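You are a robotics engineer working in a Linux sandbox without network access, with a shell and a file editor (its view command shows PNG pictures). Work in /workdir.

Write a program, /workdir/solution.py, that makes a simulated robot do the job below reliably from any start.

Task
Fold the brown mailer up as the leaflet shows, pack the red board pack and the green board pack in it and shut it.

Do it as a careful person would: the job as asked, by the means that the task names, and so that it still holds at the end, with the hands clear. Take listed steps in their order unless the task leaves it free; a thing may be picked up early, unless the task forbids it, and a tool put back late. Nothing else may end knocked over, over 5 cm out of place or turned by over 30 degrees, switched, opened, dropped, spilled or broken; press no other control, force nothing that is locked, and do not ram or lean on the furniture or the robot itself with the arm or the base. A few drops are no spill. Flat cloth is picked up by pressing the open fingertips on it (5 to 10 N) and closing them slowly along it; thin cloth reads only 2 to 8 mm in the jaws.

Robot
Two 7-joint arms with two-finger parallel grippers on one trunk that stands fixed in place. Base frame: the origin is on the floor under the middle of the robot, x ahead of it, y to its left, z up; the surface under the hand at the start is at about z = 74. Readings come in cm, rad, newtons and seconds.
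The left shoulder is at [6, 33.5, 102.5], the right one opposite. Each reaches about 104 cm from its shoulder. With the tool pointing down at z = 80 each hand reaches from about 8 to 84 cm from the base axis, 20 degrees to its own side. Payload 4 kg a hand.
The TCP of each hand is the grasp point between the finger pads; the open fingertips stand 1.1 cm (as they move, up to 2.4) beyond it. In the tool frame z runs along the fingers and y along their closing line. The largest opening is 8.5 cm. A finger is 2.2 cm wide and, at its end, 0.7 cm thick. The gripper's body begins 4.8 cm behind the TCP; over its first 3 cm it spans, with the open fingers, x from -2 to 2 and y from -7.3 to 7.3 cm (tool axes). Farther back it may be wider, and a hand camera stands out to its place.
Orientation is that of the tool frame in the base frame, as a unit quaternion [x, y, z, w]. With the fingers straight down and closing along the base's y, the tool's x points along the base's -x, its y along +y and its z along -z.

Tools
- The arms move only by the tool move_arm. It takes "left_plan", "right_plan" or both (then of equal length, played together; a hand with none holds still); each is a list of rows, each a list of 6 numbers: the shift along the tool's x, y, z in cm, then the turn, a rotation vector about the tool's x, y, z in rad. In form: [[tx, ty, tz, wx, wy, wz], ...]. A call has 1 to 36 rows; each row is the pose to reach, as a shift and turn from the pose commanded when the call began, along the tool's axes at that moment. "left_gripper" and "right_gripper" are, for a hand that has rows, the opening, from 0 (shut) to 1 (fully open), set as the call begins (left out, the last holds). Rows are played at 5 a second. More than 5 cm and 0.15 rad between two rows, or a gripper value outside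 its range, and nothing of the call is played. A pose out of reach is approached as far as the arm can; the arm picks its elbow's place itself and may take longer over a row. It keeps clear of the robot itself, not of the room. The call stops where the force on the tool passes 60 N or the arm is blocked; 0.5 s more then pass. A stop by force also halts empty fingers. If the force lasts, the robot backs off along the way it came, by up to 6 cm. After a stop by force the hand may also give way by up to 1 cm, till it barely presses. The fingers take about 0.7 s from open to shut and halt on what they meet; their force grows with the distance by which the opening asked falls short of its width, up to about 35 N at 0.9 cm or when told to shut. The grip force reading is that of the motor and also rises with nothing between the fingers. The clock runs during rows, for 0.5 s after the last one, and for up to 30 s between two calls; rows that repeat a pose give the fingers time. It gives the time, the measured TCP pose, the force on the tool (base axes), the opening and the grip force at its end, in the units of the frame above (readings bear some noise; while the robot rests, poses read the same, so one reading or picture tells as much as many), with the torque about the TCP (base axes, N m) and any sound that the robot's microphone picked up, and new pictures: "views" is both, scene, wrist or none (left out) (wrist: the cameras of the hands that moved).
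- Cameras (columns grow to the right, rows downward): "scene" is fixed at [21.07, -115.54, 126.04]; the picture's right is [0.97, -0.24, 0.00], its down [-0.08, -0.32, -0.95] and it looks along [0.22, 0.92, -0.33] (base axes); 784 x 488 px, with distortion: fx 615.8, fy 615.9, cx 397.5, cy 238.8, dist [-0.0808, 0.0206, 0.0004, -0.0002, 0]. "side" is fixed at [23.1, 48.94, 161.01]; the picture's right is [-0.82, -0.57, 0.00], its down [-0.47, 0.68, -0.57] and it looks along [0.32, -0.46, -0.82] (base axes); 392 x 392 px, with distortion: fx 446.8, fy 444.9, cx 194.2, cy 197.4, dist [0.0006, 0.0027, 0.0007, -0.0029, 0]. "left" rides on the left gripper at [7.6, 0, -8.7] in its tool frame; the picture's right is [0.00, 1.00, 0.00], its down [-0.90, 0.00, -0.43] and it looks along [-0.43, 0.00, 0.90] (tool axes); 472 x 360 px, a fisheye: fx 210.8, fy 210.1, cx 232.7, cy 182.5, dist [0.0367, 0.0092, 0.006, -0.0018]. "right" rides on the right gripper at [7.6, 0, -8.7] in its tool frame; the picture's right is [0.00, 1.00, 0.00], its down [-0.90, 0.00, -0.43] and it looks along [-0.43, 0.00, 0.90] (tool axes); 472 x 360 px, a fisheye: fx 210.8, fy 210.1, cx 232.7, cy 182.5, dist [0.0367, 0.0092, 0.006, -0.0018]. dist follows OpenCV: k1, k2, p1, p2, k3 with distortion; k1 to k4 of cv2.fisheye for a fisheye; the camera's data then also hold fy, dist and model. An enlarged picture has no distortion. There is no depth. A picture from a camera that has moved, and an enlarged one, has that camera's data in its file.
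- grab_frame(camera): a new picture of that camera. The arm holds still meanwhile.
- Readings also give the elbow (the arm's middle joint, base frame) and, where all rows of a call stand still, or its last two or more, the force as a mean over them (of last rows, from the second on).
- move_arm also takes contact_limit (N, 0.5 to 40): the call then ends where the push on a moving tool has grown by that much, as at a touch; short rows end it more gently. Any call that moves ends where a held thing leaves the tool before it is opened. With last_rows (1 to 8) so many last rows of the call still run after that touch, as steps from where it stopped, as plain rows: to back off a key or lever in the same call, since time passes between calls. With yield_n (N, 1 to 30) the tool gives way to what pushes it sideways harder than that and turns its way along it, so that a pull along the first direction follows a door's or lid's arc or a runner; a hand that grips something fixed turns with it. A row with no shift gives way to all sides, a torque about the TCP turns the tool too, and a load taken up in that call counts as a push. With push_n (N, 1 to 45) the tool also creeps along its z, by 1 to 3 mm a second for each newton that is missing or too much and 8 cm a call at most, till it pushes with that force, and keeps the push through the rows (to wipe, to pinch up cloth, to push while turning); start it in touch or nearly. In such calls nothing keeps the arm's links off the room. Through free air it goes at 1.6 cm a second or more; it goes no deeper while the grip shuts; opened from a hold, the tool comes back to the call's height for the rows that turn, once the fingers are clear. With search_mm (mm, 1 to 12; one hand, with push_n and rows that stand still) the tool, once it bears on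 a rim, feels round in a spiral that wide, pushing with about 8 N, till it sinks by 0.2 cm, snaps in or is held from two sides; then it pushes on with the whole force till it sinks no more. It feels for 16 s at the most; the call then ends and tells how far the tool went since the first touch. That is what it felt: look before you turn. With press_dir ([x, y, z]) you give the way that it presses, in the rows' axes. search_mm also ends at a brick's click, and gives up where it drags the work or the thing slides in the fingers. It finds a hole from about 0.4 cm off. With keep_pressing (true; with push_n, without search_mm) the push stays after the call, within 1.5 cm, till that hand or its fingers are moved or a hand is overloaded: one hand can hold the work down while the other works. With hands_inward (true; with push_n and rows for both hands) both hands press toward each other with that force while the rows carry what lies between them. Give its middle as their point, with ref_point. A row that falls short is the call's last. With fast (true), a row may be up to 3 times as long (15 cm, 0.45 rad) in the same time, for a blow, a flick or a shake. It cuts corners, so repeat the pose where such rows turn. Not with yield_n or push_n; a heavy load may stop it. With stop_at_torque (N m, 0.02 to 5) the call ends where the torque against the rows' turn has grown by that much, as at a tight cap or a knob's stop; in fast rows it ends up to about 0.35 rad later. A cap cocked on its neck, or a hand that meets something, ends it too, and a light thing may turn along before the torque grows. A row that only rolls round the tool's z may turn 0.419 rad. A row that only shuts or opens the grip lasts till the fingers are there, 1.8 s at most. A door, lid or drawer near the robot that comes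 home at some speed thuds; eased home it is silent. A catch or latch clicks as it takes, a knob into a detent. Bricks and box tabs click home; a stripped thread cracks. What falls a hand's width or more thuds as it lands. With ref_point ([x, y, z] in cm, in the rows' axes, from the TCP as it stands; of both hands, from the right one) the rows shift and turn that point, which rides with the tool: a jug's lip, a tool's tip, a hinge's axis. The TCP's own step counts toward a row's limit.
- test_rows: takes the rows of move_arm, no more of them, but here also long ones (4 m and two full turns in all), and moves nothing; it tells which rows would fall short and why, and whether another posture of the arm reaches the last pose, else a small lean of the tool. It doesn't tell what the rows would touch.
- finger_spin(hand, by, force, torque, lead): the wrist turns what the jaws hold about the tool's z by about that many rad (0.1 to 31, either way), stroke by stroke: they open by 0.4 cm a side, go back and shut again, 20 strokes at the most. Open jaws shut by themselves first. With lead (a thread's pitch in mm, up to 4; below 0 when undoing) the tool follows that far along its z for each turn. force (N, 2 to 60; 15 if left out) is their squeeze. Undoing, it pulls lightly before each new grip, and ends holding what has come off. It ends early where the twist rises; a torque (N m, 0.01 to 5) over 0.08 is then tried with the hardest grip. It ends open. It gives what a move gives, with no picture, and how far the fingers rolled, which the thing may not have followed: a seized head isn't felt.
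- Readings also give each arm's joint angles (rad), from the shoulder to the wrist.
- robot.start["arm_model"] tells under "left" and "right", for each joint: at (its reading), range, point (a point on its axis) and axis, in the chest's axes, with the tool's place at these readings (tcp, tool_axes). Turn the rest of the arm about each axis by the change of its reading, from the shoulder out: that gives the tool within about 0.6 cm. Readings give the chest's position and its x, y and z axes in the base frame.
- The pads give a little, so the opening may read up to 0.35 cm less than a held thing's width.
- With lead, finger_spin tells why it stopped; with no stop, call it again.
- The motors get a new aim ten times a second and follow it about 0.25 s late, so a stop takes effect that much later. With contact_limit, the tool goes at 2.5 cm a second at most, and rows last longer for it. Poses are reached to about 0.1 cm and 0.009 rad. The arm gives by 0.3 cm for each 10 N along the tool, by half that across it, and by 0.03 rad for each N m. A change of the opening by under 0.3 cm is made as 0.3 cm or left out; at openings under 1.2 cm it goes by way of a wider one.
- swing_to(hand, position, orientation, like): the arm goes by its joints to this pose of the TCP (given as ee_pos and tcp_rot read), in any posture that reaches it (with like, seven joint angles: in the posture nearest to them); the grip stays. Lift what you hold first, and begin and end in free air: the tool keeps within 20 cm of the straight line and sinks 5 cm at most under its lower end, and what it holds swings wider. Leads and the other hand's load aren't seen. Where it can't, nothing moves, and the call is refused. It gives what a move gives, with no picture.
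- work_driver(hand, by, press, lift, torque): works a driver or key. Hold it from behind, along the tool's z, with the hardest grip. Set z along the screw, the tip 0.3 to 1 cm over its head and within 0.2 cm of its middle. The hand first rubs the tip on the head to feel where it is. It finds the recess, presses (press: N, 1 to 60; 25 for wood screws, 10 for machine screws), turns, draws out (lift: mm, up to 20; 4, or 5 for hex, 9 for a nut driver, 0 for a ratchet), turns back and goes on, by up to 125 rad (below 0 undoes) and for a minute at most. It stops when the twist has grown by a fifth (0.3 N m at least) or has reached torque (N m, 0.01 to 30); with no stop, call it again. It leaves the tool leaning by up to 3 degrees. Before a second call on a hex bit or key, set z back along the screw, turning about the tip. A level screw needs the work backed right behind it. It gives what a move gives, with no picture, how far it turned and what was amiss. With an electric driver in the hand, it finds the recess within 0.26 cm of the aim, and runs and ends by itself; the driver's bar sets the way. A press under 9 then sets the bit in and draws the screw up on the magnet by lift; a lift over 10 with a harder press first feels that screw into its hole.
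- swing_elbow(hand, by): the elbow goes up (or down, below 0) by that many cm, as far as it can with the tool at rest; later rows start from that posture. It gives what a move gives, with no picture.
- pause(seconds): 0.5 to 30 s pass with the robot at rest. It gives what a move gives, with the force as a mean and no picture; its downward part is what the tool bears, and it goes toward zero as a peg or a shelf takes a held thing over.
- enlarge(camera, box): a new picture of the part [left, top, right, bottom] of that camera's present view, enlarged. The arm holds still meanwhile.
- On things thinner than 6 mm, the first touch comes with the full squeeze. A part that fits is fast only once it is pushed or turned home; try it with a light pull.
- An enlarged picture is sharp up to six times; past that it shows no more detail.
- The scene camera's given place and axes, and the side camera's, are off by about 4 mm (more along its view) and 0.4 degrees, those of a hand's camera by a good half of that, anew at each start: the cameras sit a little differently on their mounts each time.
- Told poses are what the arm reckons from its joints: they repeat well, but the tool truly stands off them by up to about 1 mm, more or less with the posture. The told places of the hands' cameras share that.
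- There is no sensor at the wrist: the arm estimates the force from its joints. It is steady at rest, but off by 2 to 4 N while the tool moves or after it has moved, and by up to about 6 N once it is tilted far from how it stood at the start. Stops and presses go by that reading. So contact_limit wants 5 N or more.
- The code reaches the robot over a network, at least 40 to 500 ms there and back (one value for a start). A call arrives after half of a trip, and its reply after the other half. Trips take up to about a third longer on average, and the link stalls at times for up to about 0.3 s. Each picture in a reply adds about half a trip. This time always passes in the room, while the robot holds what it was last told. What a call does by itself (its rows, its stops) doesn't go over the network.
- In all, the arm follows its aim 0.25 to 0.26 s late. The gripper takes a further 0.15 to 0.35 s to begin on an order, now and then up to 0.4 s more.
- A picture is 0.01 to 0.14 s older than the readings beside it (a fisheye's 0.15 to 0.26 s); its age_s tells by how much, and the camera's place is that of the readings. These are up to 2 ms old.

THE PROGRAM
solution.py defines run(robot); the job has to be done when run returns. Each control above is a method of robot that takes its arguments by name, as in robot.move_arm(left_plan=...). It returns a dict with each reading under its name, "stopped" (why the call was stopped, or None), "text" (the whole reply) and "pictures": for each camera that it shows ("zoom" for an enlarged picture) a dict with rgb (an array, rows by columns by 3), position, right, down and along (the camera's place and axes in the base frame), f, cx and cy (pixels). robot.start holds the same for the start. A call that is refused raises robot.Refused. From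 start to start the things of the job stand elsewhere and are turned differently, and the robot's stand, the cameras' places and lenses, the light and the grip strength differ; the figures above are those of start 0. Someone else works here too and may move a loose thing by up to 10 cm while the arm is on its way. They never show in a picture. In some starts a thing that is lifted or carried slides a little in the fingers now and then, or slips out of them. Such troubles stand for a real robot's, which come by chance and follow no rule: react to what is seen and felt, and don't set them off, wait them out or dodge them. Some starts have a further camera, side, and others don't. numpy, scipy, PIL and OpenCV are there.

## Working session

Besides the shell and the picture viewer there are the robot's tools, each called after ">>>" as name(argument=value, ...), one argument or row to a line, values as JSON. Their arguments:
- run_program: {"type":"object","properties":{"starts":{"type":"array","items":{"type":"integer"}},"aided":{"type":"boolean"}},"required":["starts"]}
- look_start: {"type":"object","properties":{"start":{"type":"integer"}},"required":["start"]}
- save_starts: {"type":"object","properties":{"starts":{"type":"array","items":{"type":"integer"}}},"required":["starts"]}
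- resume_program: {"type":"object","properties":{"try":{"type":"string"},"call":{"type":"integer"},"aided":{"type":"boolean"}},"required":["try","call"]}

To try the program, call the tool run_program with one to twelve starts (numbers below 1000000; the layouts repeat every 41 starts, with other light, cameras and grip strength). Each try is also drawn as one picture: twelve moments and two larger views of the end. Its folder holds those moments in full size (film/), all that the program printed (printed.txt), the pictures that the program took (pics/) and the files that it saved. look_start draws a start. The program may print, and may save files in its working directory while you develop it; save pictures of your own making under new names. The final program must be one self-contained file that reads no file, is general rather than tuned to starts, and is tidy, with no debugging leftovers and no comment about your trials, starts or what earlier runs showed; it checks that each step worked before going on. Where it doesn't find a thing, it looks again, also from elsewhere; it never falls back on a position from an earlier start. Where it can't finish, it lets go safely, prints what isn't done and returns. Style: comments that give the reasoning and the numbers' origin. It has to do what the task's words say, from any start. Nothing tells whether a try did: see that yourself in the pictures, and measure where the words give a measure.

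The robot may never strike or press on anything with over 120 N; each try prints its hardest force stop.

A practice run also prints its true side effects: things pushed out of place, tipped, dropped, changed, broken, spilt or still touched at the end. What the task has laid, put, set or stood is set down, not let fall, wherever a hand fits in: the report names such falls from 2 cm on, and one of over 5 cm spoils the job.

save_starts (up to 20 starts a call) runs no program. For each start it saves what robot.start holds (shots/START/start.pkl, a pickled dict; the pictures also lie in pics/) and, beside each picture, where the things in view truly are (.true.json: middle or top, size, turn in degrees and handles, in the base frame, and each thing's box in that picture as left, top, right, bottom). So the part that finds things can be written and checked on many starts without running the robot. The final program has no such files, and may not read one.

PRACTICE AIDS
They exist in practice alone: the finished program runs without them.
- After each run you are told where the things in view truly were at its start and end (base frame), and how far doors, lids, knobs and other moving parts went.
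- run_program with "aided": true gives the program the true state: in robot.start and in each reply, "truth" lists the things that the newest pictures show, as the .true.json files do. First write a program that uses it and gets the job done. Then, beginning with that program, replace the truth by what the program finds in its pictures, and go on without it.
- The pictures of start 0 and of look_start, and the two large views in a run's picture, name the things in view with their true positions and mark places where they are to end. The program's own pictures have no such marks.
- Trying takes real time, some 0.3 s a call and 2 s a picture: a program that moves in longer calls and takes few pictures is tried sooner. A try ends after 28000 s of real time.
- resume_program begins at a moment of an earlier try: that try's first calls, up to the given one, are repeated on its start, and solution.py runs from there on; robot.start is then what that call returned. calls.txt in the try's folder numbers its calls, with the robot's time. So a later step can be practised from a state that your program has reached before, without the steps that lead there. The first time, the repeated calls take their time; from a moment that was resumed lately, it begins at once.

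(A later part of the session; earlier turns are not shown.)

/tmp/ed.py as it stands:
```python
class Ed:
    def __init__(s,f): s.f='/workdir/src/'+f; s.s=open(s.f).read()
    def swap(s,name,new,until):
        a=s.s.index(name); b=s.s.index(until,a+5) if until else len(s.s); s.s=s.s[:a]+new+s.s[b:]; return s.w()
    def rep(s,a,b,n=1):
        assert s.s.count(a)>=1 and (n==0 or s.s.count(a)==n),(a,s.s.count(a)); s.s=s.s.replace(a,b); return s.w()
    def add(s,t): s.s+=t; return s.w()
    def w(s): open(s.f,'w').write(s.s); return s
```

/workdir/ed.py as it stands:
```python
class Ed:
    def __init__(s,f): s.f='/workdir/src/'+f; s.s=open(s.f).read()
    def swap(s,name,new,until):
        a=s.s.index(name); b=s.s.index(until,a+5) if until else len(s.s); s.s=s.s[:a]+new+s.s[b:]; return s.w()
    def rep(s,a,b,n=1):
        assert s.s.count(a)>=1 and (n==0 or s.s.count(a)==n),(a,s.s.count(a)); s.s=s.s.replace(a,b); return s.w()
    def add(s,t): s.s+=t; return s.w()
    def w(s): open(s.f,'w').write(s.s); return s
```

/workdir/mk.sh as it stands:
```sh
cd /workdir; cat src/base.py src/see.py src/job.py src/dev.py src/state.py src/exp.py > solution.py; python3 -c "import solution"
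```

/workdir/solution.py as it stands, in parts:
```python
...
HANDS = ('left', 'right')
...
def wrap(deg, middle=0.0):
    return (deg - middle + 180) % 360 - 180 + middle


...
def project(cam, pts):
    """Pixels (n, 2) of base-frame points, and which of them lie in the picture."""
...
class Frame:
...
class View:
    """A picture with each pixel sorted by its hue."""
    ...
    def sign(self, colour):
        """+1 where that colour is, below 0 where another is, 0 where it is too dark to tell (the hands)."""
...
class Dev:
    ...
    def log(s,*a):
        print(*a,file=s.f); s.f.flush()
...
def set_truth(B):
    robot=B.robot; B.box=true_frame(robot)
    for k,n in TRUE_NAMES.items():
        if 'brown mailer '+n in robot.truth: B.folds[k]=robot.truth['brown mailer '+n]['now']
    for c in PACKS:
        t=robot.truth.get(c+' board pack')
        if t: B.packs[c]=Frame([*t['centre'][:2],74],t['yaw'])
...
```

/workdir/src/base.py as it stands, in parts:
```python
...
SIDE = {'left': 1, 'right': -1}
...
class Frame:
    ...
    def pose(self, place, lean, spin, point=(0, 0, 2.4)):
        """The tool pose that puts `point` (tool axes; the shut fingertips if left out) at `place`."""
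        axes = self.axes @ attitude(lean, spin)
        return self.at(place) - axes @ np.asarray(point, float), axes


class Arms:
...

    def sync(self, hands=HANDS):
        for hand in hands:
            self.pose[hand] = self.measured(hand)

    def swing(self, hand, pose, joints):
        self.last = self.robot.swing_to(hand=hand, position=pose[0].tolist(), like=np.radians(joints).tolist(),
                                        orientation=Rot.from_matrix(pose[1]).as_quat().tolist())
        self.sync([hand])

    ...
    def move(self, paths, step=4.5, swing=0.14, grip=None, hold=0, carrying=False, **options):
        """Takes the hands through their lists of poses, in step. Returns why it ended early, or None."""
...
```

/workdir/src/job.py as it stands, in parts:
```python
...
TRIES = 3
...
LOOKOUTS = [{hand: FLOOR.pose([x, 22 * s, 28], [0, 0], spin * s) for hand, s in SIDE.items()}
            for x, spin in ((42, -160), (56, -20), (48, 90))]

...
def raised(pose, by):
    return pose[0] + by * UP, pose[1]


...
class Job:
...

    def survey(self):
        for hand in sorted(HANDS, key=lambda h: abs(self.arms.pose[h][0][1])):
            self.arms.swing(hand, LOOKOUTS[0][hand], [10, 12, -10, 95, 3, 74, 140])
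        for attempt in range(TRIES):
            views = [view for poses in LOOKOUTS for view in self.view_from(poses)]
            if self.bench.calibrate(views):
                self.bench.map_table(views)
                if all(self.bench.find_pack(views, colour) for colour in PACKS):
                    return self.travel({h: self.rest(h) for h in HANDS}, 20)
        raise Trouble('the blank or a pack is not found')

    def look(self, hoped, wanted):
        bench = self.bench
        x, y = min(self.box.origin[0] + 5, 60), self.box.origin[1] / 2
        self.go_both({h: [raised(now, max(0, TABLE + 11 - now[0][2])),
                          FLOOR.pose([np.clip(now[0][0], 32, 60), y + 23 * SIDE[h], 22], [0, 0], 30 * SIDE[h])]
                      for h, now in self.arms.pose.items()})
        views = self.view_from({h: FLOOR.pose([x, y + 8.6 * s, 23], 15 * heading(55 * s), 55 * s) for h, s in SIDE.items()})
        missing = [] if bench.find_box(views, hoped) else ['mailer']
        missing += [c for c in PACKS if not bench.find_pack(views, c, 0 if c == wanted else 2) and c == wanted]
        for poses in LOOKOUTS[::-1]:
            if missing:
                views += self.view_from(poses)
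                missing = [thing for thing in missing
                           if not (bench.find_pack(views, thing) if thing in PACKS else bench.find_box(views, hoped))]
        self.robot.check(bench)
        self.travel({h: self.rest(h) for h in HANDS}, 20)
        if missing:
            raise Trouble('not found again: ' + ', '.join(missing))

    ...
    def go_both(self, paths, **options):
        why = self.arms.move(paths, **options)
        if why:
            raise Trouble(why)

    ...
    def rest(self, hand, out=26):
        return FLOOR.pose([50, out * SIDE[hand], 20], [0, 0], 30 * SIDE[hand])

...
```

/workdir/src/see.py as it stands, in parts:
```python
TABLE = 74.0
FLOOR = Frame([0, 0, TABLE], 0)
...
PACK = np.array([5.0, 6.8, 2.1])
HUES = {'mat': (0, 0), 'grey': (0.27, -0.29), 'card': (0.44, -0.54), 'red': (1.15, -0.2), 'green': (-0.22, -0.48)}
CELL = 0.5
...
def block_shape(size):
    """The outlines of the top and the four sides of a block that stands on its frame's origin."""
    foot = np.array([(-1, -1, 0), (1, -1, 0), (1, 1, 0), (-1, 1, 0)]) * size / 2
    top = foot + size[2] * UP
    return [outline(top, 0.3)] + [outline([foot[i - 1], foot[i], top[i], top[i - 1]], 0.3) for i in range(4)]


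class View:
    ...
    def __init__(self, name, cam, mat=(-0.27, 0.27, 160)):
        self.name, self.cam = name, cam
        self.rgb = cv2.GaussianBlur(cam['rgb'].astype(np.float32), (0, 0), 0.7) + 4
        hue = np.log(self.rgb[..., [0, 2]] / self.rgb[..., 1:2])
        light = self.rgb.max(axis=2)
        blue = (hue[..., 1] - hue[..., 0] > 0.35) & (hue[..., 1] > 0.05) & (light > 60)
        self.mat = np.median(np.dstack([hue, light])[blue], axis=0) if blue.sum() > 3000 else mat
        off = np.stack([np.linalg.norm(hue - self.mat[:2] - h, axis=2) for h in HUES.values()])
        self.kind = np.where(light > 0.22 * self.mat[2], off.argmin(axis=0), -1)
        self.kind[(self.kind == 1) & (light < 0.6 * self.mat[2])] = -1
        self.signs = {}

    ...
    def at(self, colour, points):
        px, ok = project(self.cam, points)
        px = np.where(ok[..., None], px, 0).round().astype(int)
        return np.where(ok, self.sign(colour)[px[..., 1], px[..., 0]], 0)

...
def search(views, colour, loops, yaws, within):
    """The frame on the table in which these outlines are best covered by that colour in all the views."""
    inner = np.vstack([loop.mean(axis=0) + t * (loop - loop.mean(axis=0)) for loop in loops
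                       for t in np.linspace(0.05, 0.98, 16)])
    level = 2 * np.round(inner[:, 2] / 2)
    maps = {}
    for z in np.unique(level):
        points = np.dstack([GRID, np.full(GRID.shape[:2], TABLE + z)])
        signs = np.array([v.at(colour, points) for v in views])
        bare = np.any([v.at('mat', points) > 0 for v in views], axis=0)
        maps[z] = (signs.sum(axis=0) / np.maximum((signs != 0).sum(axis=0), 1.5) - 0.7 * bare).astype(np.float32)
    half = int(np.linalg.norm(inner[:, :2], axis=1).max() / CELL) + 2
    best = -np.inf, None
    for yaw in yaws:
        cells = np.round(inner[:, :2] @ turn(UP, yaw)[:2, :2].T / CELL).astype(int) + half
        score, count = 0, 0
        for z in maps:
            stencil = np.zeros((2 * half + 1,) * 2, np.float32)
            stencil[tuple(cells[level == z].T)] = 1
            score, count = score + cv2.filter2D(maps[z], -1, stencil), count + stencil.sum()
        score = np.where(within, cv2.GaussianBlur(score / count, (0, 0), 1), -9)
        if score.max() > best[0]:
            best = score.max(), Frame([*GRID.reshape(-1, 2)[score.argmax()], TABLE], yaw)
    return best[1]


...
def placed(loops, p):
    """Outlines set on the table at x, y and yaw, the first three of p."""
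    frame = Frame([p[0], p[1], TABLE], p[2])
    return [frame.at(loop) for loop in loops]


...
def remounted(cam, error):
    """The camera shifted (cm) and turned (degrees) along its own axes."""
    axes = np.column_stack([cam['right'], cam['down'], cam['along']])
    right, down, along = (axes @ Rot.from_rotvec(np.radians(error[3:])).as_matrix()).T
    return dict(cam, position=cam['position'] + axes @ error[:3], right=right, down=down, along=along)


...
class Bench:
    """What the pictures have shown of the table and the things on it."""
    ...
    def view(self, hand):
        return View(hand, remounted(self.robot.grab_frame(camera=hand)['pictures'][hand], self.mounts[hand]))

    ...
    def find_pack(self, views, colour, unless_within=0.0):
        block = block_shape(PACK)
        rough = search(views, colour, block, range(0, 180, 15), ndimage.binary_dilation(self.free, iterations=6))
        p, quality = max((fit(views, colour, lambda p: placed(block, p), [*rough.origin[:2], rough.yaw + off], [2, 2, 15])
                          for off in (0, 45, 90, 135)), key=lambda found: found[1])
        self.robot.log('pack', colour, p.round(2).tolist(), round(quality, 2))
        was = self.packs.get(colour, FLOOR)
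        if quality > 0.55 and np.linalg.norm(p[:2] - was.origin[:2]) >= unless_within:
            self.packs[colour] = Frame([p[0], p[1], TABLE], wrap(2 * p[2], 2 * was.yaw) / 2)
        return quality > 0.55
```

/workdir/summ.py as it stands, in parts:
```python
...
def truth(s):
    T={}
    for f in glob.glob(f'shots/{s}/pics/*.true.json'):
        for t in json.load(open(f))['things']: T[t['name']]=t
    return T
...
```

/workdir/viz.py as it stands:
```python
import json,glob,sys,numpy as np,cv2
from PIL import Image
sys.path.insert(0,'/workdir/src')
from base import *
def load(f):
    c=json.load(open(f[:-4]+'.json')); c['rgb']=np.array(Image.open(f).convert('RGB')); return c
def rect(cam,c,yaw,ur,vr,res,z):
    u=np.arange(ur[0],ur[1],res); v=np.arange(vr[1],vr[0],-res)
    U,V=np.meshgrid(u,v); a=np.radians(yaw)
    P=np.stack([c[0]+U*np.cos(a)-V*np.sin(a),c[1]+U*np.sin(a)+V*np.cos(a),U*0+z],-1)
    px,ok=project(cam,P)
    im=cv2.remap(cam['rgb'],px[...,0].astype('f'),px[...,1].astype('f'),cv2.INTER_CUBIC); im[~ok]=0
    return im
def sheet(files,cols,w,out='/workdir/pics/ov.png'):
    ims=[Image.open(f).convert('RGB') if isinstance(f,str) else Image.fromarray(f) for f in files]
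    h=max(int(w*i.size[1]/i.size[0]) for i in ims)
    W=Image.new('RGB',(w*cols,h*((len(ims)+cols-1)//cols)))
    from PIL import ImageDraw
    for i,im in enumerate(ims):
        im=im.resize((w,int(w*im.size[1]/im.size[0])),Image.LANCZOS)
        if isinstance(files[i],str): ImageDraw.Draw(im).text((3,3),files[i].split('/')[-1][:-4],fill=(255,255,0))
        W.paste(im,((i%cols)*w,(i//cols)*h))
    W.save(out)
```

View /workdir/pics/ov.png

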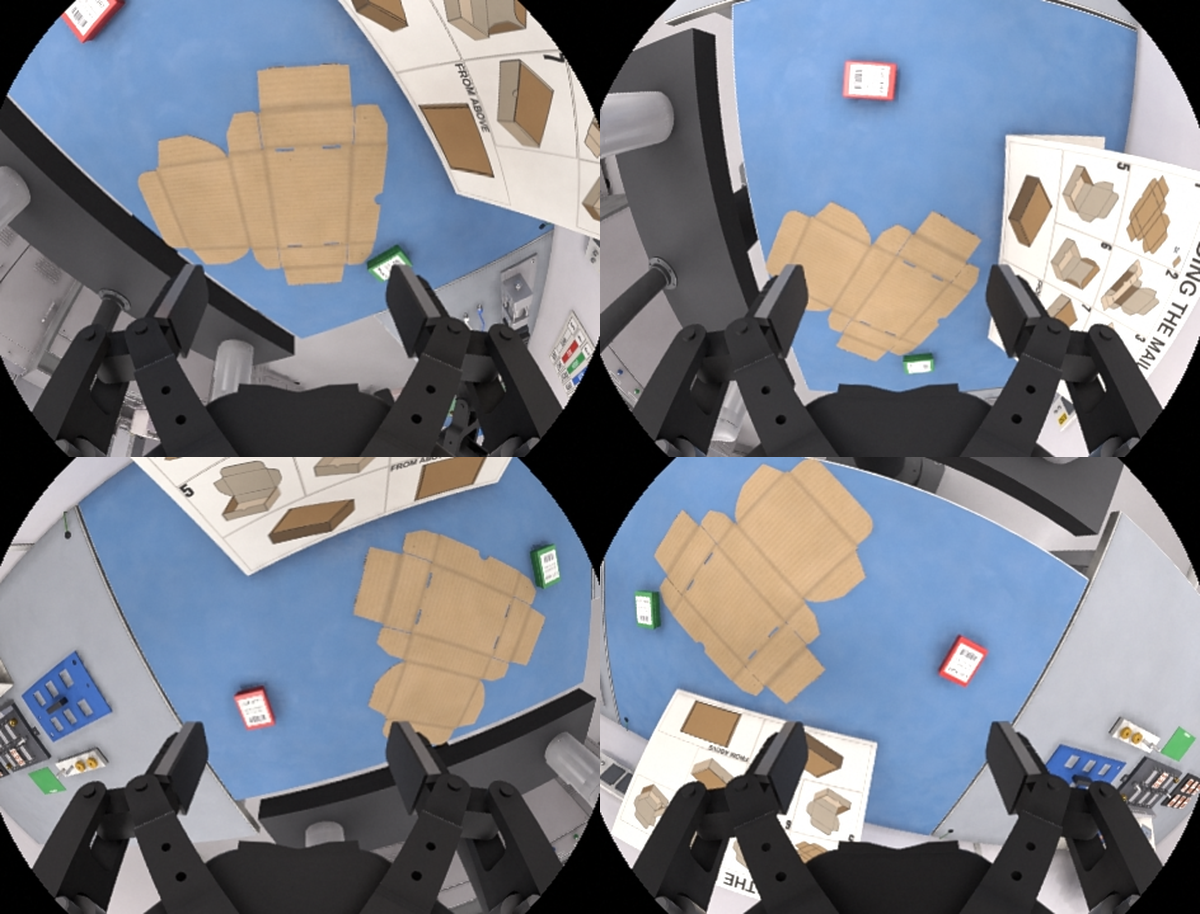

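```bash
cd /workdir && python3 - <<'E'
import sys; sys.path.insert(0,'/workdir')
from viz import sheet,load
from solution import *
ims=[]
for n in ('014_left','035_left','039_left','044_left'):
    c=load(f'/workdir/runs/044_start18/pics/{n}.png'); v=View('left',c)
    px=project(c,np.array([[44.6,33.5 if n!='014_left' else 27.5,76]]))[0][0].astype(int); sl=np.s_[px[1]-35:px[1]+35,px[0]-35:px[0]+35]
    pal=np.array([(60,90,200),(200,200,200),(190,140,90),(255,0,0),(0,255,0),(0,0,0)],np.uint8)
    ims+=[c['rgb'][sl],pal[v.kind][sl],np.repeat(((v.sign('red')+1)*127).astype(np.uint8)[...,None],3,2)]
    print(v.mat)
sheet(ims,6,230)
E
```

```text
[ -0.24963363   0.25680777 206.05156   ]
[ -0.24945521   0.25619587 214.13313   ]
[ -0.2518654    0.25717786 188.04      ]
[ -0.2521071   0.2570013 208.94043  ]
```

View /workdir/pics/ov.png

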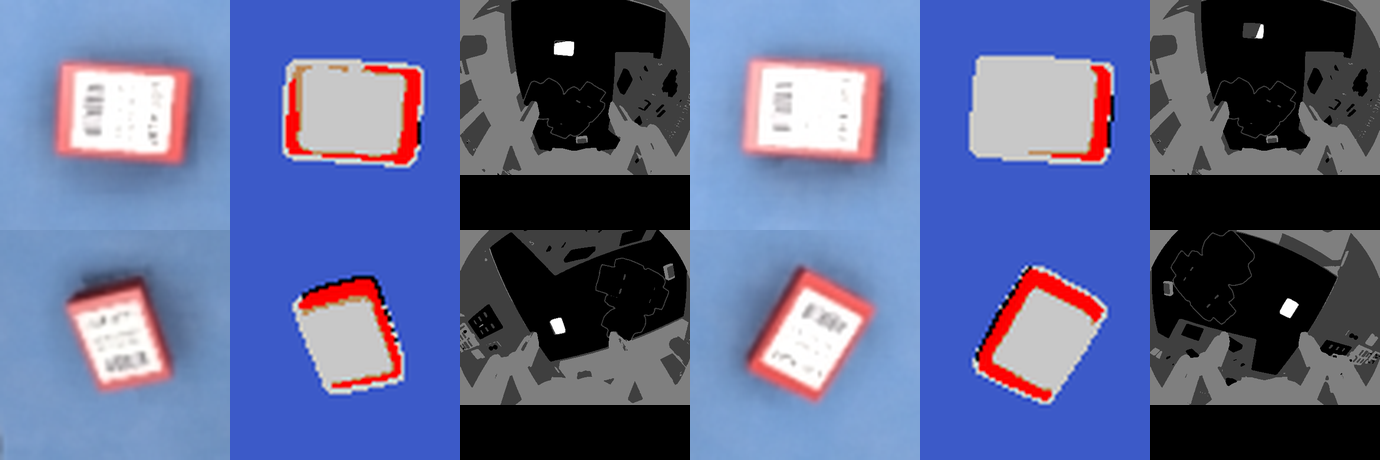

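```bash
cd /workdir && cat /tmp/t3.py | head -40; head -12 runs/044_start14/calls.txt | cut -c1-120; grep -n grab runs/044_start14/calls.txt | head -8 | cut -c1-100; ls runs/044_start14/pics | grep png | head -16 | tr '\n' ' '; cat runs/044_start14/pics/032_left.json | head -c 600
```

```text
import sys,time,pickle,glob,json; sys.path.insert(0,'/workdir')
from solution import *
from viz import load,sheet
def looks(d):
    L={}; T={}
    for l in open(d+'/truth.jsonl'):
        r=json.loads(l); T.update({t['name']:t for t in r['truth']}); L[r['n']]=(r,dict(T))
    pics={h:[(f,json.load(open(f[:-4]+'.json'))) for f in sorted(glob.glob(d+f'/pics/*{h}.png'))] for h in HANDS}
    pairs=[(f,g) for f,c in pics['left'] for g,_ in pics['right'] if int(g.split('/')[-1][:3])-int(f.split('/')[-1][:3]) in(1,2) and -0.8<c['along'][2]<-0.72]
    for sf,pr in zip(sorted(glob.glob(d+'/state*.pkl')),pairs):
        n=int(sf[-7:-4]); st=pickle.load(open(sf,'rb'))
        class R: last=L[n][0]; truth=L[n][1]; log=staticmethod(lambda *a:R.out.append(a)); out=[]
        B=Bench(R); B.__dict__.update(st); B.box=Frame(*st['box']); B.packs={c:Frame(*p) for c,p in st['packs'].items()}
        Tr=Bench(R); set_truth(Tr)
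        yield n,B,Tr,[View(h,remounted(load(f),B.mounts[h])) for h,f in zip(HANDS,pr)]
def nm(k): return k if isinstance(k,str) else k[0].replace(' ','')+('+' if k[1]>0 else '-')
if __name__=='__main__':
  ims=[]
  for d in sys.argv[2:]:
    A=list(looks(d))
    for i,(n,B,Tr,V) in enumerate(A):
        t0=time.time(); mode=sys.argv[1]
        hoped={k:(90 if v>75 else 45) for k,v in Tr.folds.items() if abs(v-B.folds[k])>20} if mode!='none' else {}
        if mode=='next': B.folds.update(Tr.folds); hoped={k:(90 if v>75 else 45) for k,v in A[min(i+1,len(A)-1)][2].folds.items() if abs(v-B.folds[k])>20}
        if mode=='over': hoped={k:v+25 for k,v in hoped.items()}
        if mode=='moved': B.box=Frame(B.box.origin+[4,-6,0],B.box.yaw+10)
        ok=B.find_box(V,hoped)
        P=[]
        for c in PACKS if mode=='packs' else ():
            f=B.find_pack(V,c); P.append((round(B.robot.out[-1][-1],2),round(np.linalg.norm(B.packs[c].origin-Tr.packs[c].origin),1) if f else None))
        print(n,f'q{B.quality:.2f}',(B.box.origin-Tr.box.origin)[:2].round(2),round(wrap(B.box.yaw-Tr.box.yaw),1),' '.join(f'{nm(k)}{B.folds[k]:.0f}/{v:.0f}' for k,v in Tr.folds.items() if abs(v-B.folds[k])>4),' '.join(f'{a}:{b}' for a,b in P),f'{time.time()-t0:.1f}s')
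        if mode=='ears':
            for x in SH[:4]: print('      ',nm(x[0]),round(Tr.folds[x[0]]),x[1],round(float(x[2]),2))
        SH.clear()
        for v in V[:1]:
            im=cv2.resize(v.cam['rgb'],None,fx=2,fy=2,interpolation=cv2.INTER_CUBIC)
            for l in mailer_shape(B.folds): cv2.polylines(im,[((project(v.cam,B.box.at(l))[0]*2+0.5)*16).astype(np.int32)],True,(255,255,0),1,shift=4)
            ims.append(im[40:640,140:820])
  sheet(ims[-12:],4,400)
1 2.0 s swing_to
2 8.4 s swing_to
3 10.0 s move_arm
4 10.3 s grab_frame
5 10.7 s grab_frame
6 14.8 s move_arm
7 16.8 s move_arm
8 17.0 s grab_frame
9 17.4 s grab_frame
10 21.8 s move_arm
11 22.0 s grab_frame
12 22.4 s grab_frame
4:4 10.3 s grab_frame
5:5 10.7 s grab_frame
8:8 17.0 s grab_frame
9:9 17.4 s grab_frame
11:11 22.0 s grab_frame
12:12 22.4 s grab_frame
15:15 29.9 s grab_frame
25:25 46.9 s grab_frame
000_left.png 000_right.png 000_scene.png 000_side.png 005_left.png 006_right.png 010_left.png 011_right.png 014_left.png 015_right.png 019_left.png 032_left.png 033_right.png 037_right.png 050_left.png 051_right.png {"position": [65.73, 22.32, 105.75], "right": [0.8179, -0.5752, 0.0053], "down": [-0.4412, -0.6213, 0.6476], "along": [-0.3692, -0.532, -0.7621], "f": 210.8, "cx": 232.7, "cy": 182.5, "fy": 210.1, "dist": [0.0367, 0.0092, 0.006, -0.0018], "model": "fisheye", "age_s": 0.211}
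```

```bash
cd /workdir && cat > reg.py <<'E'
import sys,time,pickle,glob,json,os; sys.path.insert(0,'/workdir')
from solution import *
from viz import load,sheet
def groups(d):
    """yields n, tag, Bench (state before), true Bench, views"""
    L={}; T={}
    for l in open(d+'/truth.jsonl'):
        r=json.loads(l); T.update({t['name']:t for t in r['truth']}); L[r['n']]=(r,dict(T))
    ns=[int(l.split()[0]) for l in open(d+'/log.txt') if l.split()[1:2]==['grab']]
    pics=[f for f in sorted(glob.glob(d+'/pics/*.png')) if f[:-4].endswith(HANDS) and '/000_' not in f]
    ns=ns[len(ns)-len(pics):]
    states=sorted(glob.glob(d+'/state*.pkl')); G=[]
    if not states: return
    for n,f in zip(ns,pics):
        if G and G[-1][-1][0]==n-1: G[-1].append((n,f))
        else: G.append([(n,f)])
    for g in G:
        n=g[0][0]; sf=([s for s in states if int(s[-7:-4])<n] or states[:1])[-1]; st=pickle.load(open(sf,'rb'))
        class R: last=L[n-1][0]; truth=L[g[-1][0]][1]; log=staticmethod(lambda *a:R.out.append(a)); out=[]
        B=Bench(R); B.__dict__.update(st); B.box=Frame(*st['box']); B.packs={c:Frame(*p) for c,p in st['packs'].items()}
        Tr=Bench(R)
        try: set_truth(Tr)
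        except Exception: Tr=None
        hs=[f.split('_')[-1][:-4] for _,f in g]
        yield n,L[n][0]['tag'],B,Tr,[View(h,remounted(load(f),B.mounts[h])) for h,(_,f) in zip(hs,g)]
def packs(d):
    out=[]
    for n,tag,B,Tr,V in groups(d):
        if Tr is None: continue
        B.box=Tr.box; B.folds=Tr.folds
        for c in Tr.packs:
            top=Tr.packs[c].at(block_shape(PACK)[0])
            vis=max(((project(v.cam,top)[1])&(v.at('mat',top)!=9)&(project(v.cam,top)[0][:,1]<215)).mean() for v in V)
            if len(V)==1 and tag[:4] not in('park','pack'): continue
            f=B.find_pack(V,c); q=B.robot.out[-1][-1]; e=np.linalg.norm(B.packs[c].origin-Tr.packs[c].origin); a=abs(wrap(2*(B.packs[c].yaw-Tr.packs[c].yaw))/2)
            out.append((d[5:],n,c,len(V),round(vis,2),bool(f),q,round(e,1),round(a)))
    return out
if __name__=='__main__':
    from multiprocessing import Pool
    cv2.setNumThreads(1)
    R=sum(Pool(os.cpu_count()).map(packs,sys.argv[1:]),[])
    print(len(R),'seen',sum(r[4]>0.95 for r in R),'mean q',np.mean([r[6] for r in R if r[4]>0.95]).round(3),'mean e',np.mean([r[7] for r in R if r[4]>0.95 and r[5]]).round(3))
    for r in R:
        if r[4]>0.95 and not r[5] or r[5] and (r[7]>0.8 or r[8]>8): print(*r)
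E
nproc; time python3 reg.py runs/040* runs/041* runs/044*
python3 - <<'E'
from ed import Ed
Ed('see.py').rep("HUES = {'mat': (0, 0), 'grey': (0.27, -0.29), 'card': (0.44, -0.54), 'red': (1.15, -0.2), 'green': (-0.22, -0.48)}",
"""HUES = {'mat': [(0, 0)], 'grey': [(0.27, -0.29)], 'card': [(0.44, -0.54), (0.62, -0.75)],
        'red': [(1.15, -0.2), (0.65, -0.23)], 'green': [(-0.22, -0.48), (0, -0.4)]}""").rep(
"off = np.stack([np.linalg.norm(hue - self.mat[:2] - h, axis=2) for h in HUES.values()])",
"""off = np.stack([np.linalg.norm(hue[:, :, None] - self.mat[:2] - shades, axis=3).min(axis=2)
                        for shades in HUES.values()])""")
E
./mk.sh; time python3 reg.py runs/040* runs/041* runs/044*
```

```text
2
0 seen 0 mean q nan mean e nan
0 seen 0 mean q nan mean e nan
numpy/_core/fromnumeric.py:3860: RuntimeWarning: Mean of empty slice.
  return _methods._mean(a, axis=axis, dtype=dtype,
numpy/_core/_methods.py:144: RuntimeWarning: invalid value encountered in scalar divide
  ret = ret.dtype.type(ret / rcount)

real	0m0.714s
user	0m0.837s
sys	0m0.100s
numpy/_core/fromnumeric.py:3860: RuntimeWarning: Mean of empty slice.
  return _methods._mean(a, axis=axis, dtype=dtype,
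numpy/_core/_methods.py:144: RuntimeWarning: invalid value encountered in scalar divide
  ret = ret.dtype.type(ret / rcount)

real	0m0.599s
user	0m0.803s
sys	0m0.052s
```

```bash
cd /workdir && sed -n 4,5p runs/044_start14/truth.jsonl | cut -c1-200; sed -i "s|    ns=\[int(l.split()\[0\]) for l in open(d+'/log.txt') if l.split()\[1:2\]==\['grab'\]\]|    ns=[int(l.split()[0]) for l in open(d+'/calls.txt') if 'grab_frame' in l]|" reg.py && sed -n 40,52p runs/044_start14/calls.txt | tr '\n' ';'; time python3 reg.py runs/040* runs/041* runs/044*
```

```text
{"n": 3, "tag": "", "truth": [{"name": "brown mailer", "centre": [68.2, 10.6, 74.1], "size": [17.6, 11.2, 0.2], "yaw": 47.0, "tilt": 0, "foot_top_z": [74.0, 74.2]}, {"name": "red board pack", "centre"
{"n": 4, "tag": "", "truth": [{"name": "brown mailer", "centre": [68.2, 10.6, 74.1], "size": [17.6, 11.2, 0.2], "yaw": 47.0, "tilt": 0, "foot_top_z": [74.0, 74.2]}, {"name": "red board pack", "centre"
40 71.2 s grab_frame;41 74.3 s move_arm;42 74.6 s grab_frame;43 75.0 s grab_frame;44 78.3 s move_arm;45 81.1 s move_arm;46 81.4 s test_rows;47 85.8 s move_arm;48 86.0 s grab_frame;49 87.5 s move_arm;50 88.9 s move_arm;51 93.3 s move_arm;52 94.4 s move_arm;218 seen 93 mean q 0.918 mean e 0.19
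040_start12 15 green 1 0.0 True 0.78 4.1 60
040_start12 84 red 2 0.0 True 0.92 0.9 88
040_start12 119 red 2 0.01 True 0.88 1.0 86
040_start12 138 red 2 0.0 True 0.91 1.0 88
040_start12 157 red 2 0.0 True 0.95 0.9 87
040_start12 231 red 2 0.0 True 0.86 1.0 87
040_start12 305 red 1 0.0 True 0.67 4.9 88
040_start12 332 red 2 1.0 False 0.0 0.4 0
040_start12 332 green 2 1.0 False 0.0 0.2 0
041_start2 15 red 1 0.0 True 0.76 1.0 16
044_start14 297 red 1 0.1 True 0.97 5.7 58
044_start14 325 red 2 1.0 False 0.0 0.3 1
044_start14 325 green 2 1.0 False 0.0 0.5 0
044_start2 15 red 1 0.0 True 0.79 3.0 72
real	0m23.998s
user	0m40.289s
sys	0m1.853s
```

```bash
cd /workdir && python3 - <<'E'
from ed import Ed
Ed('see.py').rep('''        self.robot.log('pack', colour, p.round(2).tolist(), round(quality, 2))
''','''        quality *= max((view.at(colour, placed(block, p)[0]) != 0).mean() for view in views) > 0.75
        self.robot.log('pack', colour, p.round(2).tolist(), round(quality, 2))
''').rep('''        maps[z] = (signs.sum(axis=0) / np.maximum((signs != 0).sum(axis=0), 1.5) - 0.7 * bare).astype(np.float32)''',
'''        mean = signs.sum(axis=0) / np.maximum((signs != 0).sum(axis=0), 1.5)
        maps[z] = (mean + 0.4 * (signs > 0).any(axis=0) - bare).astype(np.float32)''')
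Ed('base.py').rep('''    def sync(self, hands=HANDS):''','''    def joints(self, hand):
        return np.degrees(self.last[hand + '_joint angles'])

    def sync(self, hands=HANDS):''')
j=Ed('job.py')
j.rep('''            for x, spin in ((42, -160), (56, -20), (48, 90))]''','''            for x, spin in ((48, 90), (56, -20), (42, -160))]
POSTURE = np.array([10, 18, 0, 90, 0, 72, -40])''')
j.swap('''    def survey(self):''','''    def settle(self):
        for hand in sorted(HANDS, key=lambda h: abs(self.arms.pose[h][0][1])):
            if abs(self.arms.joints(hand) - POSTURE)[:6].max() > 50:
                now = self.arms.pose[hand]
                self.arms.move({hand: [raised(now, max(0, TABLE + 30 - now[0][2]))]})
                self.arms.swing(hand, raised(self.rest(hand), 8), POSTURE)

    def survey(self):
        for hand in sorted(HANDS, key=lambda h: abs(self.arms.pose[h][0][1])):
            self.arms.swing(hand, raised(self.rest(hand), 8), POSTURE)
''','''        for attempt in range(TRIES):
            views = [view''')
j.rep('''        self.go_both({h: [raised(now, max(0, TABLE + 11 - now[0][2])),
                          FLOOR.pose([np.clip(now[0][0], 32, 60), y + 23 * SIDE[h], 22], [0, 0], 30 * SIDE[h])]
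                      for h, now in self.arms.pose.items()})
''','''        self.arms.move({h: [raised(now, max(0, TABLE + 11 - now[0][2])),
                            FLOOR.pose([np.clip(now[0][0], 32, 60), y + 23 * SIDE[h], 22], [0, 0], 30 * SIDE[h])]
                        for h, now in self.arms.pose.items()})
        self.settle()
''').rep("for poses in LOOKOUTS[::-1]:","for poses in LOOKOUTS:")
E
./mk.sh; python3 reg.py runs/040* runs/041* runs/044*; python3 - <<'E'
import json,numpy as np
prev=None
for l in open('/workdir/runs/044_start14/truth.jsonl'):
    j=json.loads(l)
    if j['tag']=='look' and prev!='look': print(j['n'],prev,*[np.degrees(j['r'][h+'_joint angles']).round().astype(int).tolist() for h in ('left','right')])
    prev=j['tag']
E
```

```text
218 seen 93 mean q 0.918 mean e 0.19
040_start12 231 red 2 0.0 True 0.86 1.0 87
040_start12 332 red 2 1.0 False 0.0 0.4 0
040_start12 332 green 2 1.0 False 0.0 0.2 0
044_start14 325 red 2 1.0 False 0.0 0.3 1
044_start14 325 green 2 1.0 False 0.0 0.5 0
23 parking [17, 35, 23, 71, -13, 76, -25] [37, 25, 27, 88, -12, 70, -38]
37 parking [23, 22, 25, 92, -10, 68, -26] [28, 38, 25, 66, -16, 79, -35]
68 turning [29, 23, 24, 90, -10, 69, -33] [14, 22, 2, 90, -1, 67, -42]
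86 frontwa [23, 34, 24, 73, -13, 76, -30] [19, 16, 6, 100, -2, 64, -42]
104 backwal [25, 24, 23, 92, -14, 66, -36] [30, 0, 0, 122, 3, 53, -48]
125 ears [27, 24, 22, 89, -10, 69, -33] [25, 29, 20, 81, -10, 72, -34]
145 ears [33, 30, 35, 83, -17, 73, -26] [26, 24, 20, 88, -9, 69, -35]
185 sidewal [41, 28, 45, 89, -20, 71, -23] [26, 24, 19, 88, -9, 69, -35]
220 sidewal [41, 28, 45, 89, -20, 71, -23] [32, 26, 29, 87, -13, 70, -31]
244 wing [47, 20, 46, 100, -16, 67, -26] [30, 29, 29, 83, -15, 72, -30]
276 wing [39, 31, 45, 85, -22, 74, -22] [37, 31, 40, 83, -20, 74, -25]
291 packing [35, 35, 43, 78, -24, 76, -21] [41, 26, 42, 91, -18, 70, -26]
306 packing [42, 26, 45, 92, -19, 70, -23] [33, 34, 38, 77, -21, 76, -25]
323 shuttin [15, 28, 7, 81, -3, 71, -38] [37, 30, 39, 83, -19, 73, -26]
```

```bash
cd /workdir && sed -i 's/mean() for view in views) > 0.75/mean() for view in views) > 0.85/' src/see.py && ./mk.sh && python3 reg.py runs/040* runs/041* runs/044*
```

```text
218 seen 93 mean q 0.901 mean e 0.184
040_start12 316 green 2 1.0 False 0.0 30.3 8
040_start12 332 red 2 1.0 False 0.0 0.4 0
040_start12 332 green 2 1.0 False 0.0 0.2 0
044_start14 308 green 2 1.0 False 0.0 21.3 33
044_start14 325 red 2 1.0 False 0.0 0.3 1
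044_start14 325 green 2 1.0 False 0.0 0.5 0
```

>>> run_program(
  starts=[18,2,6,4],
  aided=true,
)

```text
start 18: the program ran to its end; ended at 337 s after 157 calls; force stops 0; side effects: none; picture: runs/045_start18/film.png
truly, at the start (base frame, cm): brown mailer middle [48.7, -4.5, 74.1], turned 59.0 degrees; red board pack middle [44.8, 27.5, 75.0], turned -95.0 degrees; brown mailer inside top [48.4, -4.2, 74.2], turned 59.0 degrees; green board pack middle [53.4, -22.8, 75.0], turned 98.0 degrees; brown mailer left front ear middle [49.8, -17.9, 74.1], turned to -0.0 degrees (shut 90.0, open 0.0); brown mailer left outer wall middle [43.0, -14.1, 74.1], turned to -0.0 degrees (shut 90.0, open 0.0); brown mailer left wall top middle [41.7, -16.3, 74.1], turned to 0.0 degrees (shut 90.0, open 0.0); brown mailer left inner wall middle [40.4, -18.5, 74.1], turned to 0.0 degrees (shut 90.0, open 0.0); brown mailer front wall middle [55.5, -8.5, 74.1], turned to 0.0 degrees (shut 90.0, open 0.0); brown mailer right inner wall middle [57.1, 9.6, 74.1], turned to 0.0 degrees (shut 90.0, open 0.0); brown mailer right back ear middle [47.7, 9.0, 74.1], turned to 0.0 degrees (shut 90.0, open 0.0); brown mailer right wall top middle [55.8, 7.4, 74.1], turned to 0.0 degrees (shut 90.0, open 0.0); brown mailer right outer wall middle [54.5, 5.2, 74.1], turned to -0.0 degrees (shut 90.0, open 0.0); brown mailer left back ear middle [36.4, -9.9, 74.1], turned to 0.0 degrees (shut 90.0, open 0.0); brown mailer right lid wing middle [39.9, 12.1, 74.1], turned to 0.0 degrees (shut 90.0, open 0.0); leaflet middle [76.0, 6.5, 87.3], turned -84.0 degrees
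truly, at the end (base frame, cm): brown mailer middle [46.3, 0.8, 74.1], turned 91.0 degrees; red board pack middle [44.6, 33.5, 75.0], turned -96.0 degrees; brown mailer inside top [45.9, 0.8, 74.2], turned 91.0 degrees; green board pack middle [56.6, -23.6, 75.0], turned 98.0 degrees; brown mailer right lid wing middle [40.3, 10.4, 84.6], turned to 0.1 degrees (shut 90.0, open 0.0); brown mailer left lid wing middle [40.7, -9.0, 84.6], turned to 0.1 degrees (shut 90.0, open 0.0); brown mailer left inner wall middle [46.6, -15.1, 75.4], turned to 31.6 degrees (shut 90.0, open 0.0); brown mailer right inner wall middle [45.9, 17.1, 74.2], turned to 0.1 degrees (shut 90.0, open 0.0); brown mailer right front ear middle [52.2, 11.9, 76.3], turned to -12.0 degrees (shut 90.0, open 0.0); brown mailer right wall top middle [46.0, 14.6, 74.1], turned to 1.4 degrees (shut 90.0, open 0.0); brown mailer left front ear middle [52.7, -10.0, 76.3], turned to -12.0 degrees (shut 90.0, open 0.0); brown mailer left wall top middle [46.5, -13.0, 74.1], turned to 1.2 degrees (shut 90.0, open 0.0); brown mailer right outer wall middle [46.0, 12.0, 74.1], turned to -0.0 degrees (shut 90.0, open 0.0); brown mailer right back ear middle [39.9, 11.7, 76.3], turned to -10.6 degrees (shut 90.0, open 0.0); brown mailer left back ear middle [40.4, -10.3, 76.3], turned to -10.5 degrees (shut 90.0, open 0.0); brown mailer tuck flap middle [40.4, 0.7, 91.8], turned to 0.9 degrees (shut 90.0, open 0.0)
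truly, parts that move: brown mailer left front ear turns from 90 (shut) to 0 (open) degrees: -0 at the start, -27.7 to 0.1 on the way, -12 at the end; brown mailer left outer wall turns from 90 (shut) to 0 (open) degrees: -0 at the start, -0 to 1 on the way, -0 at the end; brown mailer left wall top turns from 90 (shut) to 0 (open) degrees: 0 at the start, 0 to 14.1 on the way, 1.2 at the end; brown mailer left inner wall turns from 90 (shut) to 0 (open) degrees: 0 at the start, 0 to 59.2 on the way, 31.6 at the end; brown mailer front wall turns from 90 (shut) to 0 (open) degrees: 0 at the start, 0 to 149.6 on the way, 87.6 at the end; brown mailer right inner wall turns from 90 (shut) to 0 (open) degrees: 0 at the start, 0 to 0.1 on the way, 0.1 at the end; brown mailer right back ear turns from 90 (shut) to 0 (open) degrees: 0 at the start, -27.6 to 0.3 on the way, -10.6 at the end; brown mailer right wall top turns from 90 (shut) to 0 (open) degrees: 0 at the start, 0 to 1.6 on the way, 1.4 at the end

start 2: the program ran to its end; ended at 719 s after 370 calls; force stops 0; side effects: none; picture: runs/045_start2/film.png
truly, at the start (base frame, cm): brown mailer middle [44.7, 13.1, 74.1], turned 21.0 degrees; red board pack middle [55.1, 44.5, 75.0], turned -110.0 degrees; brown mailer inside top [44.5, 13.4, 74.2], turned 21.0 degrees; green board pack middle [52.7, -15.8, 75.0], turned 47.0 degrees; brown mailer left front ear middle [37.2, 1.9, 74.1], turned to -0.0 degrees (shut 90.0, open 0.0); brown mailer left outer wall middle [34.2, 9.1, 74.1], turned to -0.0 degrees (shut 90.0, open 0.0); brown mailer left wall top middle [31.8, 8.2, 74.1], turned to 0.0 degrees (shut 90.0, open 0.0); brown mailer left inner wall middle [29.4, 7.3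, 74.1], turned to 0.0 degrees (shut 90.0, open 0.0); brown mailer front wall middle [47.5, 5.7, 74.1], turned to 0.0 degrees (shut 90.0, open 0.0); brown mailer left back ear middle [31.6, 16.4, 74.1], turned to 0.0 degrees (shut 90.0, open 0.0); brown mailer right lid wing middle [48.1, 31.5, 74.1], turned to 0.0 degrees (shut 90.0, open 0.0); brown mailer tuck flap middle [36.5, 34.9, 74.1], turned to -0.0 degrees (shut 90.0, open 0.0); brown mailer lid middle [39.1, 27.8, 74.1], turned to -0.0 degrees (shut 90.0, open 0.0); brown mailer back wall middle [41.9, 20.5, 74.1], turned to -0.0 degrees (shut 90.0, open 0.0); brown mailer right front ear middle [57.8, 9.7, 74.1], turned to -0.0 degrees (shut 90.0, open 0.0); brown mailer right back ear middle [52.2, 24.2, 74.1], turned to 0.0 degrees (shut 90.0, open 0.0)
truly, at the end (base frame, cm): brown mailer middle [50.8, 0.6, 74.1], turned 92.0 degrees; red board pack middle [50.9, 4.2, 75.2], turned -87.0 degrees; brown mailer inside top [50.4, 0.5, 74.2], turned 92.0 degrees; green board pack middle [51.3, -2.7, 75.2], turned 92.0 degrees; brown mailer right wall top middle [50.5, 9.2, 78.8], turned to 91.1 degrees (shut 90.0, open 0.0); brown mailer left wall top middle [51.1, -8.1, 78.8], turned to 89.9 degrees (shut 90.0, open 0.0); brown mailer right outer wall middle [50.4, 9.4, 76.5], turned to 89.5 degrees (shut 90.0, open 0.0); brown mailer right lid wing middle [50.6, 8.6, 76.9], turned to 87.3 degrees (shut 90.0, open 0.0); brown mailer right inner wall middle [50.5, 8.9, 76.5], turned to 89.2 degrees (shut 90.0, open 0.0); brown mailer right front ear middle [53.7, 9.3, 76.3], turned to 89.5 degrees (shut 90.0, open 0.0); brown mailer right back ear middle [47.3, 9.1, 76.2], turned to 89.5 degrees (shut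 90.0, open 0.0); brown mailer left outer wall middle [51.1, -8.3, 76.5], turned to 89.4 degrees (shut 90.0, open 0.0); brown mailer left lid wing middle [51.3, -7.5, 76.9], turned to 87.8 degrees (shut 90.0, open 0.0); brown mailer left back ear middle [48.0, -8.2, 76.2], turned to 89.5 degrees (shut 90.0, open 0.0); brown mailer left inner wall middle [51.1, -7.8, 76.5], turned to 90.0 degrees (shut 90.0, open 0.0); brown mailer left front ear middle [54.3, -7.9, 76.3], turned to 89.5 degrees (shut 90.0, open 0.0)
truly, parts that move: brown mailer left front ear turns from 90 (shut) to 0 (open) degrees: -0 at the start, -27.7 to 156.9 on the way, 89.5 at the end; brown mailer left outer wall turns from 90 (shut) to 0 (open) degrees: -0 at the start, -0.2 to 90.5 on the way, 89.4 at the end; brown mailer left wall top turns from 90 (shut) to 0 (open) degrees: 0 at the start, 0 to 128.5 on the way, 89.9 at the end; brown mailer left inner wall turns from 90 (shut) to 0 (open) degrees: 0 at the start, -20.4 to 106.2 on the way, 90 at the end; brown mailer front wall turns from 90 (shut) to 0 (open) degrees: 0 at the start, 0 to 149.7 on the way, 89.4 at the end; brown mailer left back ear turns from 90 (shut) to 0 (open) degrees: 0 at the start, -19.9 to 151.8 on the way, 89.5 at the end; brown mailer right lid wing turns from 90 (shut) to 0 (open) degrees: 0 at the start, -0.1 to 153.3 on the way, 87.3 at the end; brown mailer tuck flap turns from 90 (shut) to 0 (open) degrees: -0 at the start, -5.2 to 106.1 on the way, 88.3 at the end

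start 6: the program ran to its end; ended at 724 s after 349 calls; force stops 0; side effects: none; picture: runs/045_start6/film.png
truly, at the start (base frame, cm): brown mailer middle [58.7, 3.6, 74.1], turned -169.0 degrees; red board pack middle [64.1, 26.3, 75.0], turned -66.0 degrees; brown mailer inside top [58.8, 3.2, 74.2], turned -169.0 degrees; green board pack middle [66.8, -28.7, 75.0], turned -40.0 degrees; brown mailer right lid wing middle [52.2, -14.0, 74.1], turned to 0.0 degrees (shut 90.0, open 0.0); brown mailer front wall middle [57.2, 11.3, 74.1], turned to 0.0 degrees (shut 90.0, open 0.0); brown mailer right front ear middle [46.4, 9.1, 74.1], turned to -0.0 degrees (shut 90.0, open 0.0); brown mailer tuck flap middle [63.1, -19.3, 74.1], turned to -0.0 degrees (shut 90.0, open 0.0); brown mailer lid middle [61.7, -11.9, 74.1], turned to -0.0 degrees (shut 90.0, open 0.0); brown mailer right back ear middle [49.4, -6.2, 74.1], turned to 0.0 degrees (shut 90.0, open 0.0); brown mailer right outer wall middle [47.7, 1.4, 74.1], turned to -0.0 degrees (shut 90.0, open 0.0); brown mailer left front ear middle [68.0, 13.3, 74.1], turned to -0.0 degrees (shut 90.0, open 0.0); brown mailer right wall top middle [45.2, 0.9, 74.1], turned to -0.0 degrees (shut 90.0, open 0.0); brown mailer right inner wall middle [42.7, 0.5, 74.1], turned to -0.0 degrees (shut 90.0, open 0.0); brown mailer back wall middle [60.2, -4.2, 74.1], turned to -0.0 degrees (shut 90.0, open 0.0); brown mailer left outer wall middle [69.7, 5.7, 74.1], turned to -0.0 degrees (shut 90.0, open 0.0)
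truly, at the end (base frame, cm): brown mailer middle [55.4, -0.9, 74.1], turned 90.0 degrees; red board pack middle [55.5, 2.7, 75.2], turned -89.0 degrees; brown mailer inside top [55.0, -0.9, 74.2], turned 90.0 degrees; green board pack middle [55.5, -4.1, 75.2], turned -90.0 degrees; brown mailer left wall top middle [55.4, -9.5, 78.8], turned to 90.8 degrees (shut 90.0, open 0.0); brown mailer right wall top middle [55.4, 7.8, 78.8], turned to 91.9 degrees (shut 90.0, open 0.0); brown mailer left back ear middle [52.3, -9.5, 76.2], turned to 89.5 degrees (shut 90.0, open 0.0); brown mailer left outer wall middle [55.4, -9.7, 76.5], turned to 89.4 degrees (shut 90.0, open 0.0); brown mailer left lid wing middle [55.6, -8.9, 76.9], turned to 88.2 degrees (shut 90.0, open 0.0); brown mailer left inner wall middle [55.4, -9.2, 76.5], turned to 89.0 degrees (shut 90.0, open 0.0); brown mailer right back ear middle [52.3, 7.7, 76.2], turned to 89.5 degrees (shut 90.0, open 0.0); brown mailer right outer wall middle [55.4, 8.0, 76.5], turned to 89.5 degrees (shut 90.0, open 0.0); brown mailer left front ear middle [58.6, -9.5, 76.3], turned to 89.5 degrees (shut 90.0, open 0.0); brown mailer right lid wing middle [55.6, 7.2, 76.9], turned to 88.0 degrees (shut 90.0, open 0.0); brown mailer right inner wall middle [55.4, 7.5, 76.5], turned to 88.5 degrees (shut 90.0, open 0.0); brown mailer right front ear middle [58.6, 7.7, 76.3], turned to 89.5 degrees (shut 90.0, open 0.0)
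truly, parts that move: brown mailer right lid wing turns from 90 (shut) to 0 (open) degrees: 0 at the start, 0 to 155.9 on the way, 88 at the end; brown mailer front wall turns from 90 (shut) to 0 (open) degrees: 0 at the start, 0 to 149.7 on the way, 89.4 at the end; brown mailer right front ear turns from 90 (shut) to 0 (open) degrees: -0 at the start, -27.7 to 153.4 on the way, 89.5 at the end; brown mailer tuck flap turns from 90 (shut) to 0 (open) degrees: -0 at the start, -5.6 to 107.9 on the way, 88.3 at the end; brown mailer lid turns from 90 (shut) to 0 (open) degrees: -0 at the start, -15.4 to 91.2 on the way, 91.2 at the end; brown mailer right back ear turns from 90 (shut) to 0 (open) degrees: 0 at the start, -19.7 to 153.6 on the way, 89.5 at the end; brown mailer right outer wall turns from 90 (shut) to 0 (open) degrees: -0 at the start, -0.1 to 90.5 on the way, 89.5 at the end; brown mailer left front ear turns from 90 (shut) to 0 (open) degrees: -0 at the start, -27.7 to 154.9 on the way, 89.5 at the end

start 4: the program ran to its end; ended at 204 s after 101 calls; force stops 0; side effects: none; picture: runs/045_start4/film.png
truly, at the start (base frame, cm): brown mailer middle [54.8, -3.5, 74.1], turned -48.0 degrees; red board pack middle [50.2, 26.5, 75.0], turned 130.0 degrees; brown mailer inside top [55.1, -3.3, 74.2], turned -48.0 degrees; green board pack middle [63.3, -35.5, 75.0], turned 46.0 degrees; brown mailer left back ear middle [53.2, 9.9, 74.1], turned to 0.0 degrees (shut 90.0, open 0.0); brown mailer left lid wing middle [60.1, 14.4, 74.1], turned to 0.0 degrees (shut 90.0, open 0.0); brown mailer left inner wall middle [43.8, 8.6, 74.1], turned to 0.0 degrees (shut 90.0, open 0.0); brown mailer left wall top middle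 [45.5, 6.7, 74.1], turned to 0.0 degrees (shut 90.0, open 0.0); brown mailer left outer wall middle [47.3, 4.8, 74.1], turned to -0.0 degrees (shut 90.0, open 0.0); brown mailer lid middle [66.5, 7.1, 74.1], turned to -0.0 degrees (shut 90.0, open 0.0); brown mailer back wall middle [60.7, 1.8, 74.1], turned to -0.0 degrees (shut 90.0, open 0.0); brown mailer left front ear middle [41.6, -0.6, 74.1], turned to -0.0 degrees (shut 90.0, open 0.0); brown mailer tuck flap middle [72.1, 12.1, 74.1], turned to -0.0 degrees (shut 90.0, open 0.0); brown mailer right front ear middle [56.4, -16.9, 74.1], turned to -0.0 degrees (shut 90.0, open 0.0); brown mailer front wall middle [48.9, -8.9, 74.1], turned to 0.0 degrees (shut 90.0, open 0.0); brown mailer right outer wall middle [62.3, -11.8, 74.1], turned to -0.0 degrees (shut 90.0, open 0.0)
truly, at the end (base frame, cm): brown mailer middle [54.8, -3.6, 74.1], turned -48.0 degrees; red board pack middle [50.2, 33.6, 75.0], turned 130.0 degrees; brown mailer inside top [55.1, -3.3, 74.2], turned -48.0 degrees; green board pack middle [63.3, -35.5, 75.0], turned 46.0 degrees; brown mailer right front ear middle [56.4, -16.9, 74.1], turned to -0.0 degrees (shut 90.0, open 0.0); brown mailer left lid wing middle [60.2, 14.4, 74.1], turned to 0.1 degrees (shut 90.0, open 0.0); brown mailer left back ear middle [53.2, 9.8, 74.1], turned to 0.1 degrees (shut 90.0, open 0.0); brown mailer front wall middle [48.9, -8.9, 74.1], turned to 0.0 degrees (shut 90.0, open 0.0); brown mailer left inner wall middle [43.8, 8.5, 74.1], turned to 0.0 degrees (shut 90.0, open 0.0); brown mailer right wall top middle [64.1, -13.8, 74.1], turned to -0.0 degrees (shut 90.0, open 0.0); brown mailer right outer wall middle [62.3, -11.8, 74.1], turned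 to 0.0 degrees (shut 90.0, open 0.0); brown mailer right inner wall middle [65.8, -15.6, 74.1], turned to -0.0 degrees (shut 90.0, open 0.0); brown mailer left wall top middle [45.5, 6.7, 74.1], turned to 0.1 degrees (shut 90.0, open 0.0); brown mailer left outer wall middle [47.3, 4.7, 74.1], turned to 0.0 degrees (shut 90.0, open 0.0); brown mailer lid middle [66.5, 7.1, 74.1], turned to -0.0 degrees (shut 90.0, open 0.0); brown mailer tuck flap middle [72.1, 12.1, 74.1], turned to 0.0 degrees (shut 90.0, open 0.0)
truly, parts that move: brown mailer left back ear turns from 90 (shut) to 0 (open) degrees: 0 at the start, 0 to 0.1 on the way, 0.1 at the end; brown mailer left lid wing turns from 90 (shut) to 0 (open) degrees: 0 at the start, 0 to 0.1 on the way, 0.1 at the end; brown mailer left inner wall turns from 90 (shut) to 0 (open) degrees: 0 at the start, 0 to 0 on the way, 0 at the end; brown mailer left wall top turns from 90 (shut) to 0 (open) degrees: 0 at the start, 0 to 0.1 on the way, 0.1 at the end; brown mailer left outer wall turns from 90 (shut) to 0 (open) degrees: -0 at the start, -0 to 0.1 on the way, 0 at the end; brown mailer lid turns from 90 (shut) to 0 (open) degrees: -0 at the start, -0 to -0 on the way, -0 at the end; brown mailer back wall turns from 90 (shut) to 0 (open) degrees: -0 at the start, -0 to -0 on the way, 0 at the end; brown mailer left front ear turns from 90 (shut) to 0 (open) degrees: -0 at the start, -0 to 0.1 on the way, 0.1 at the end
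```

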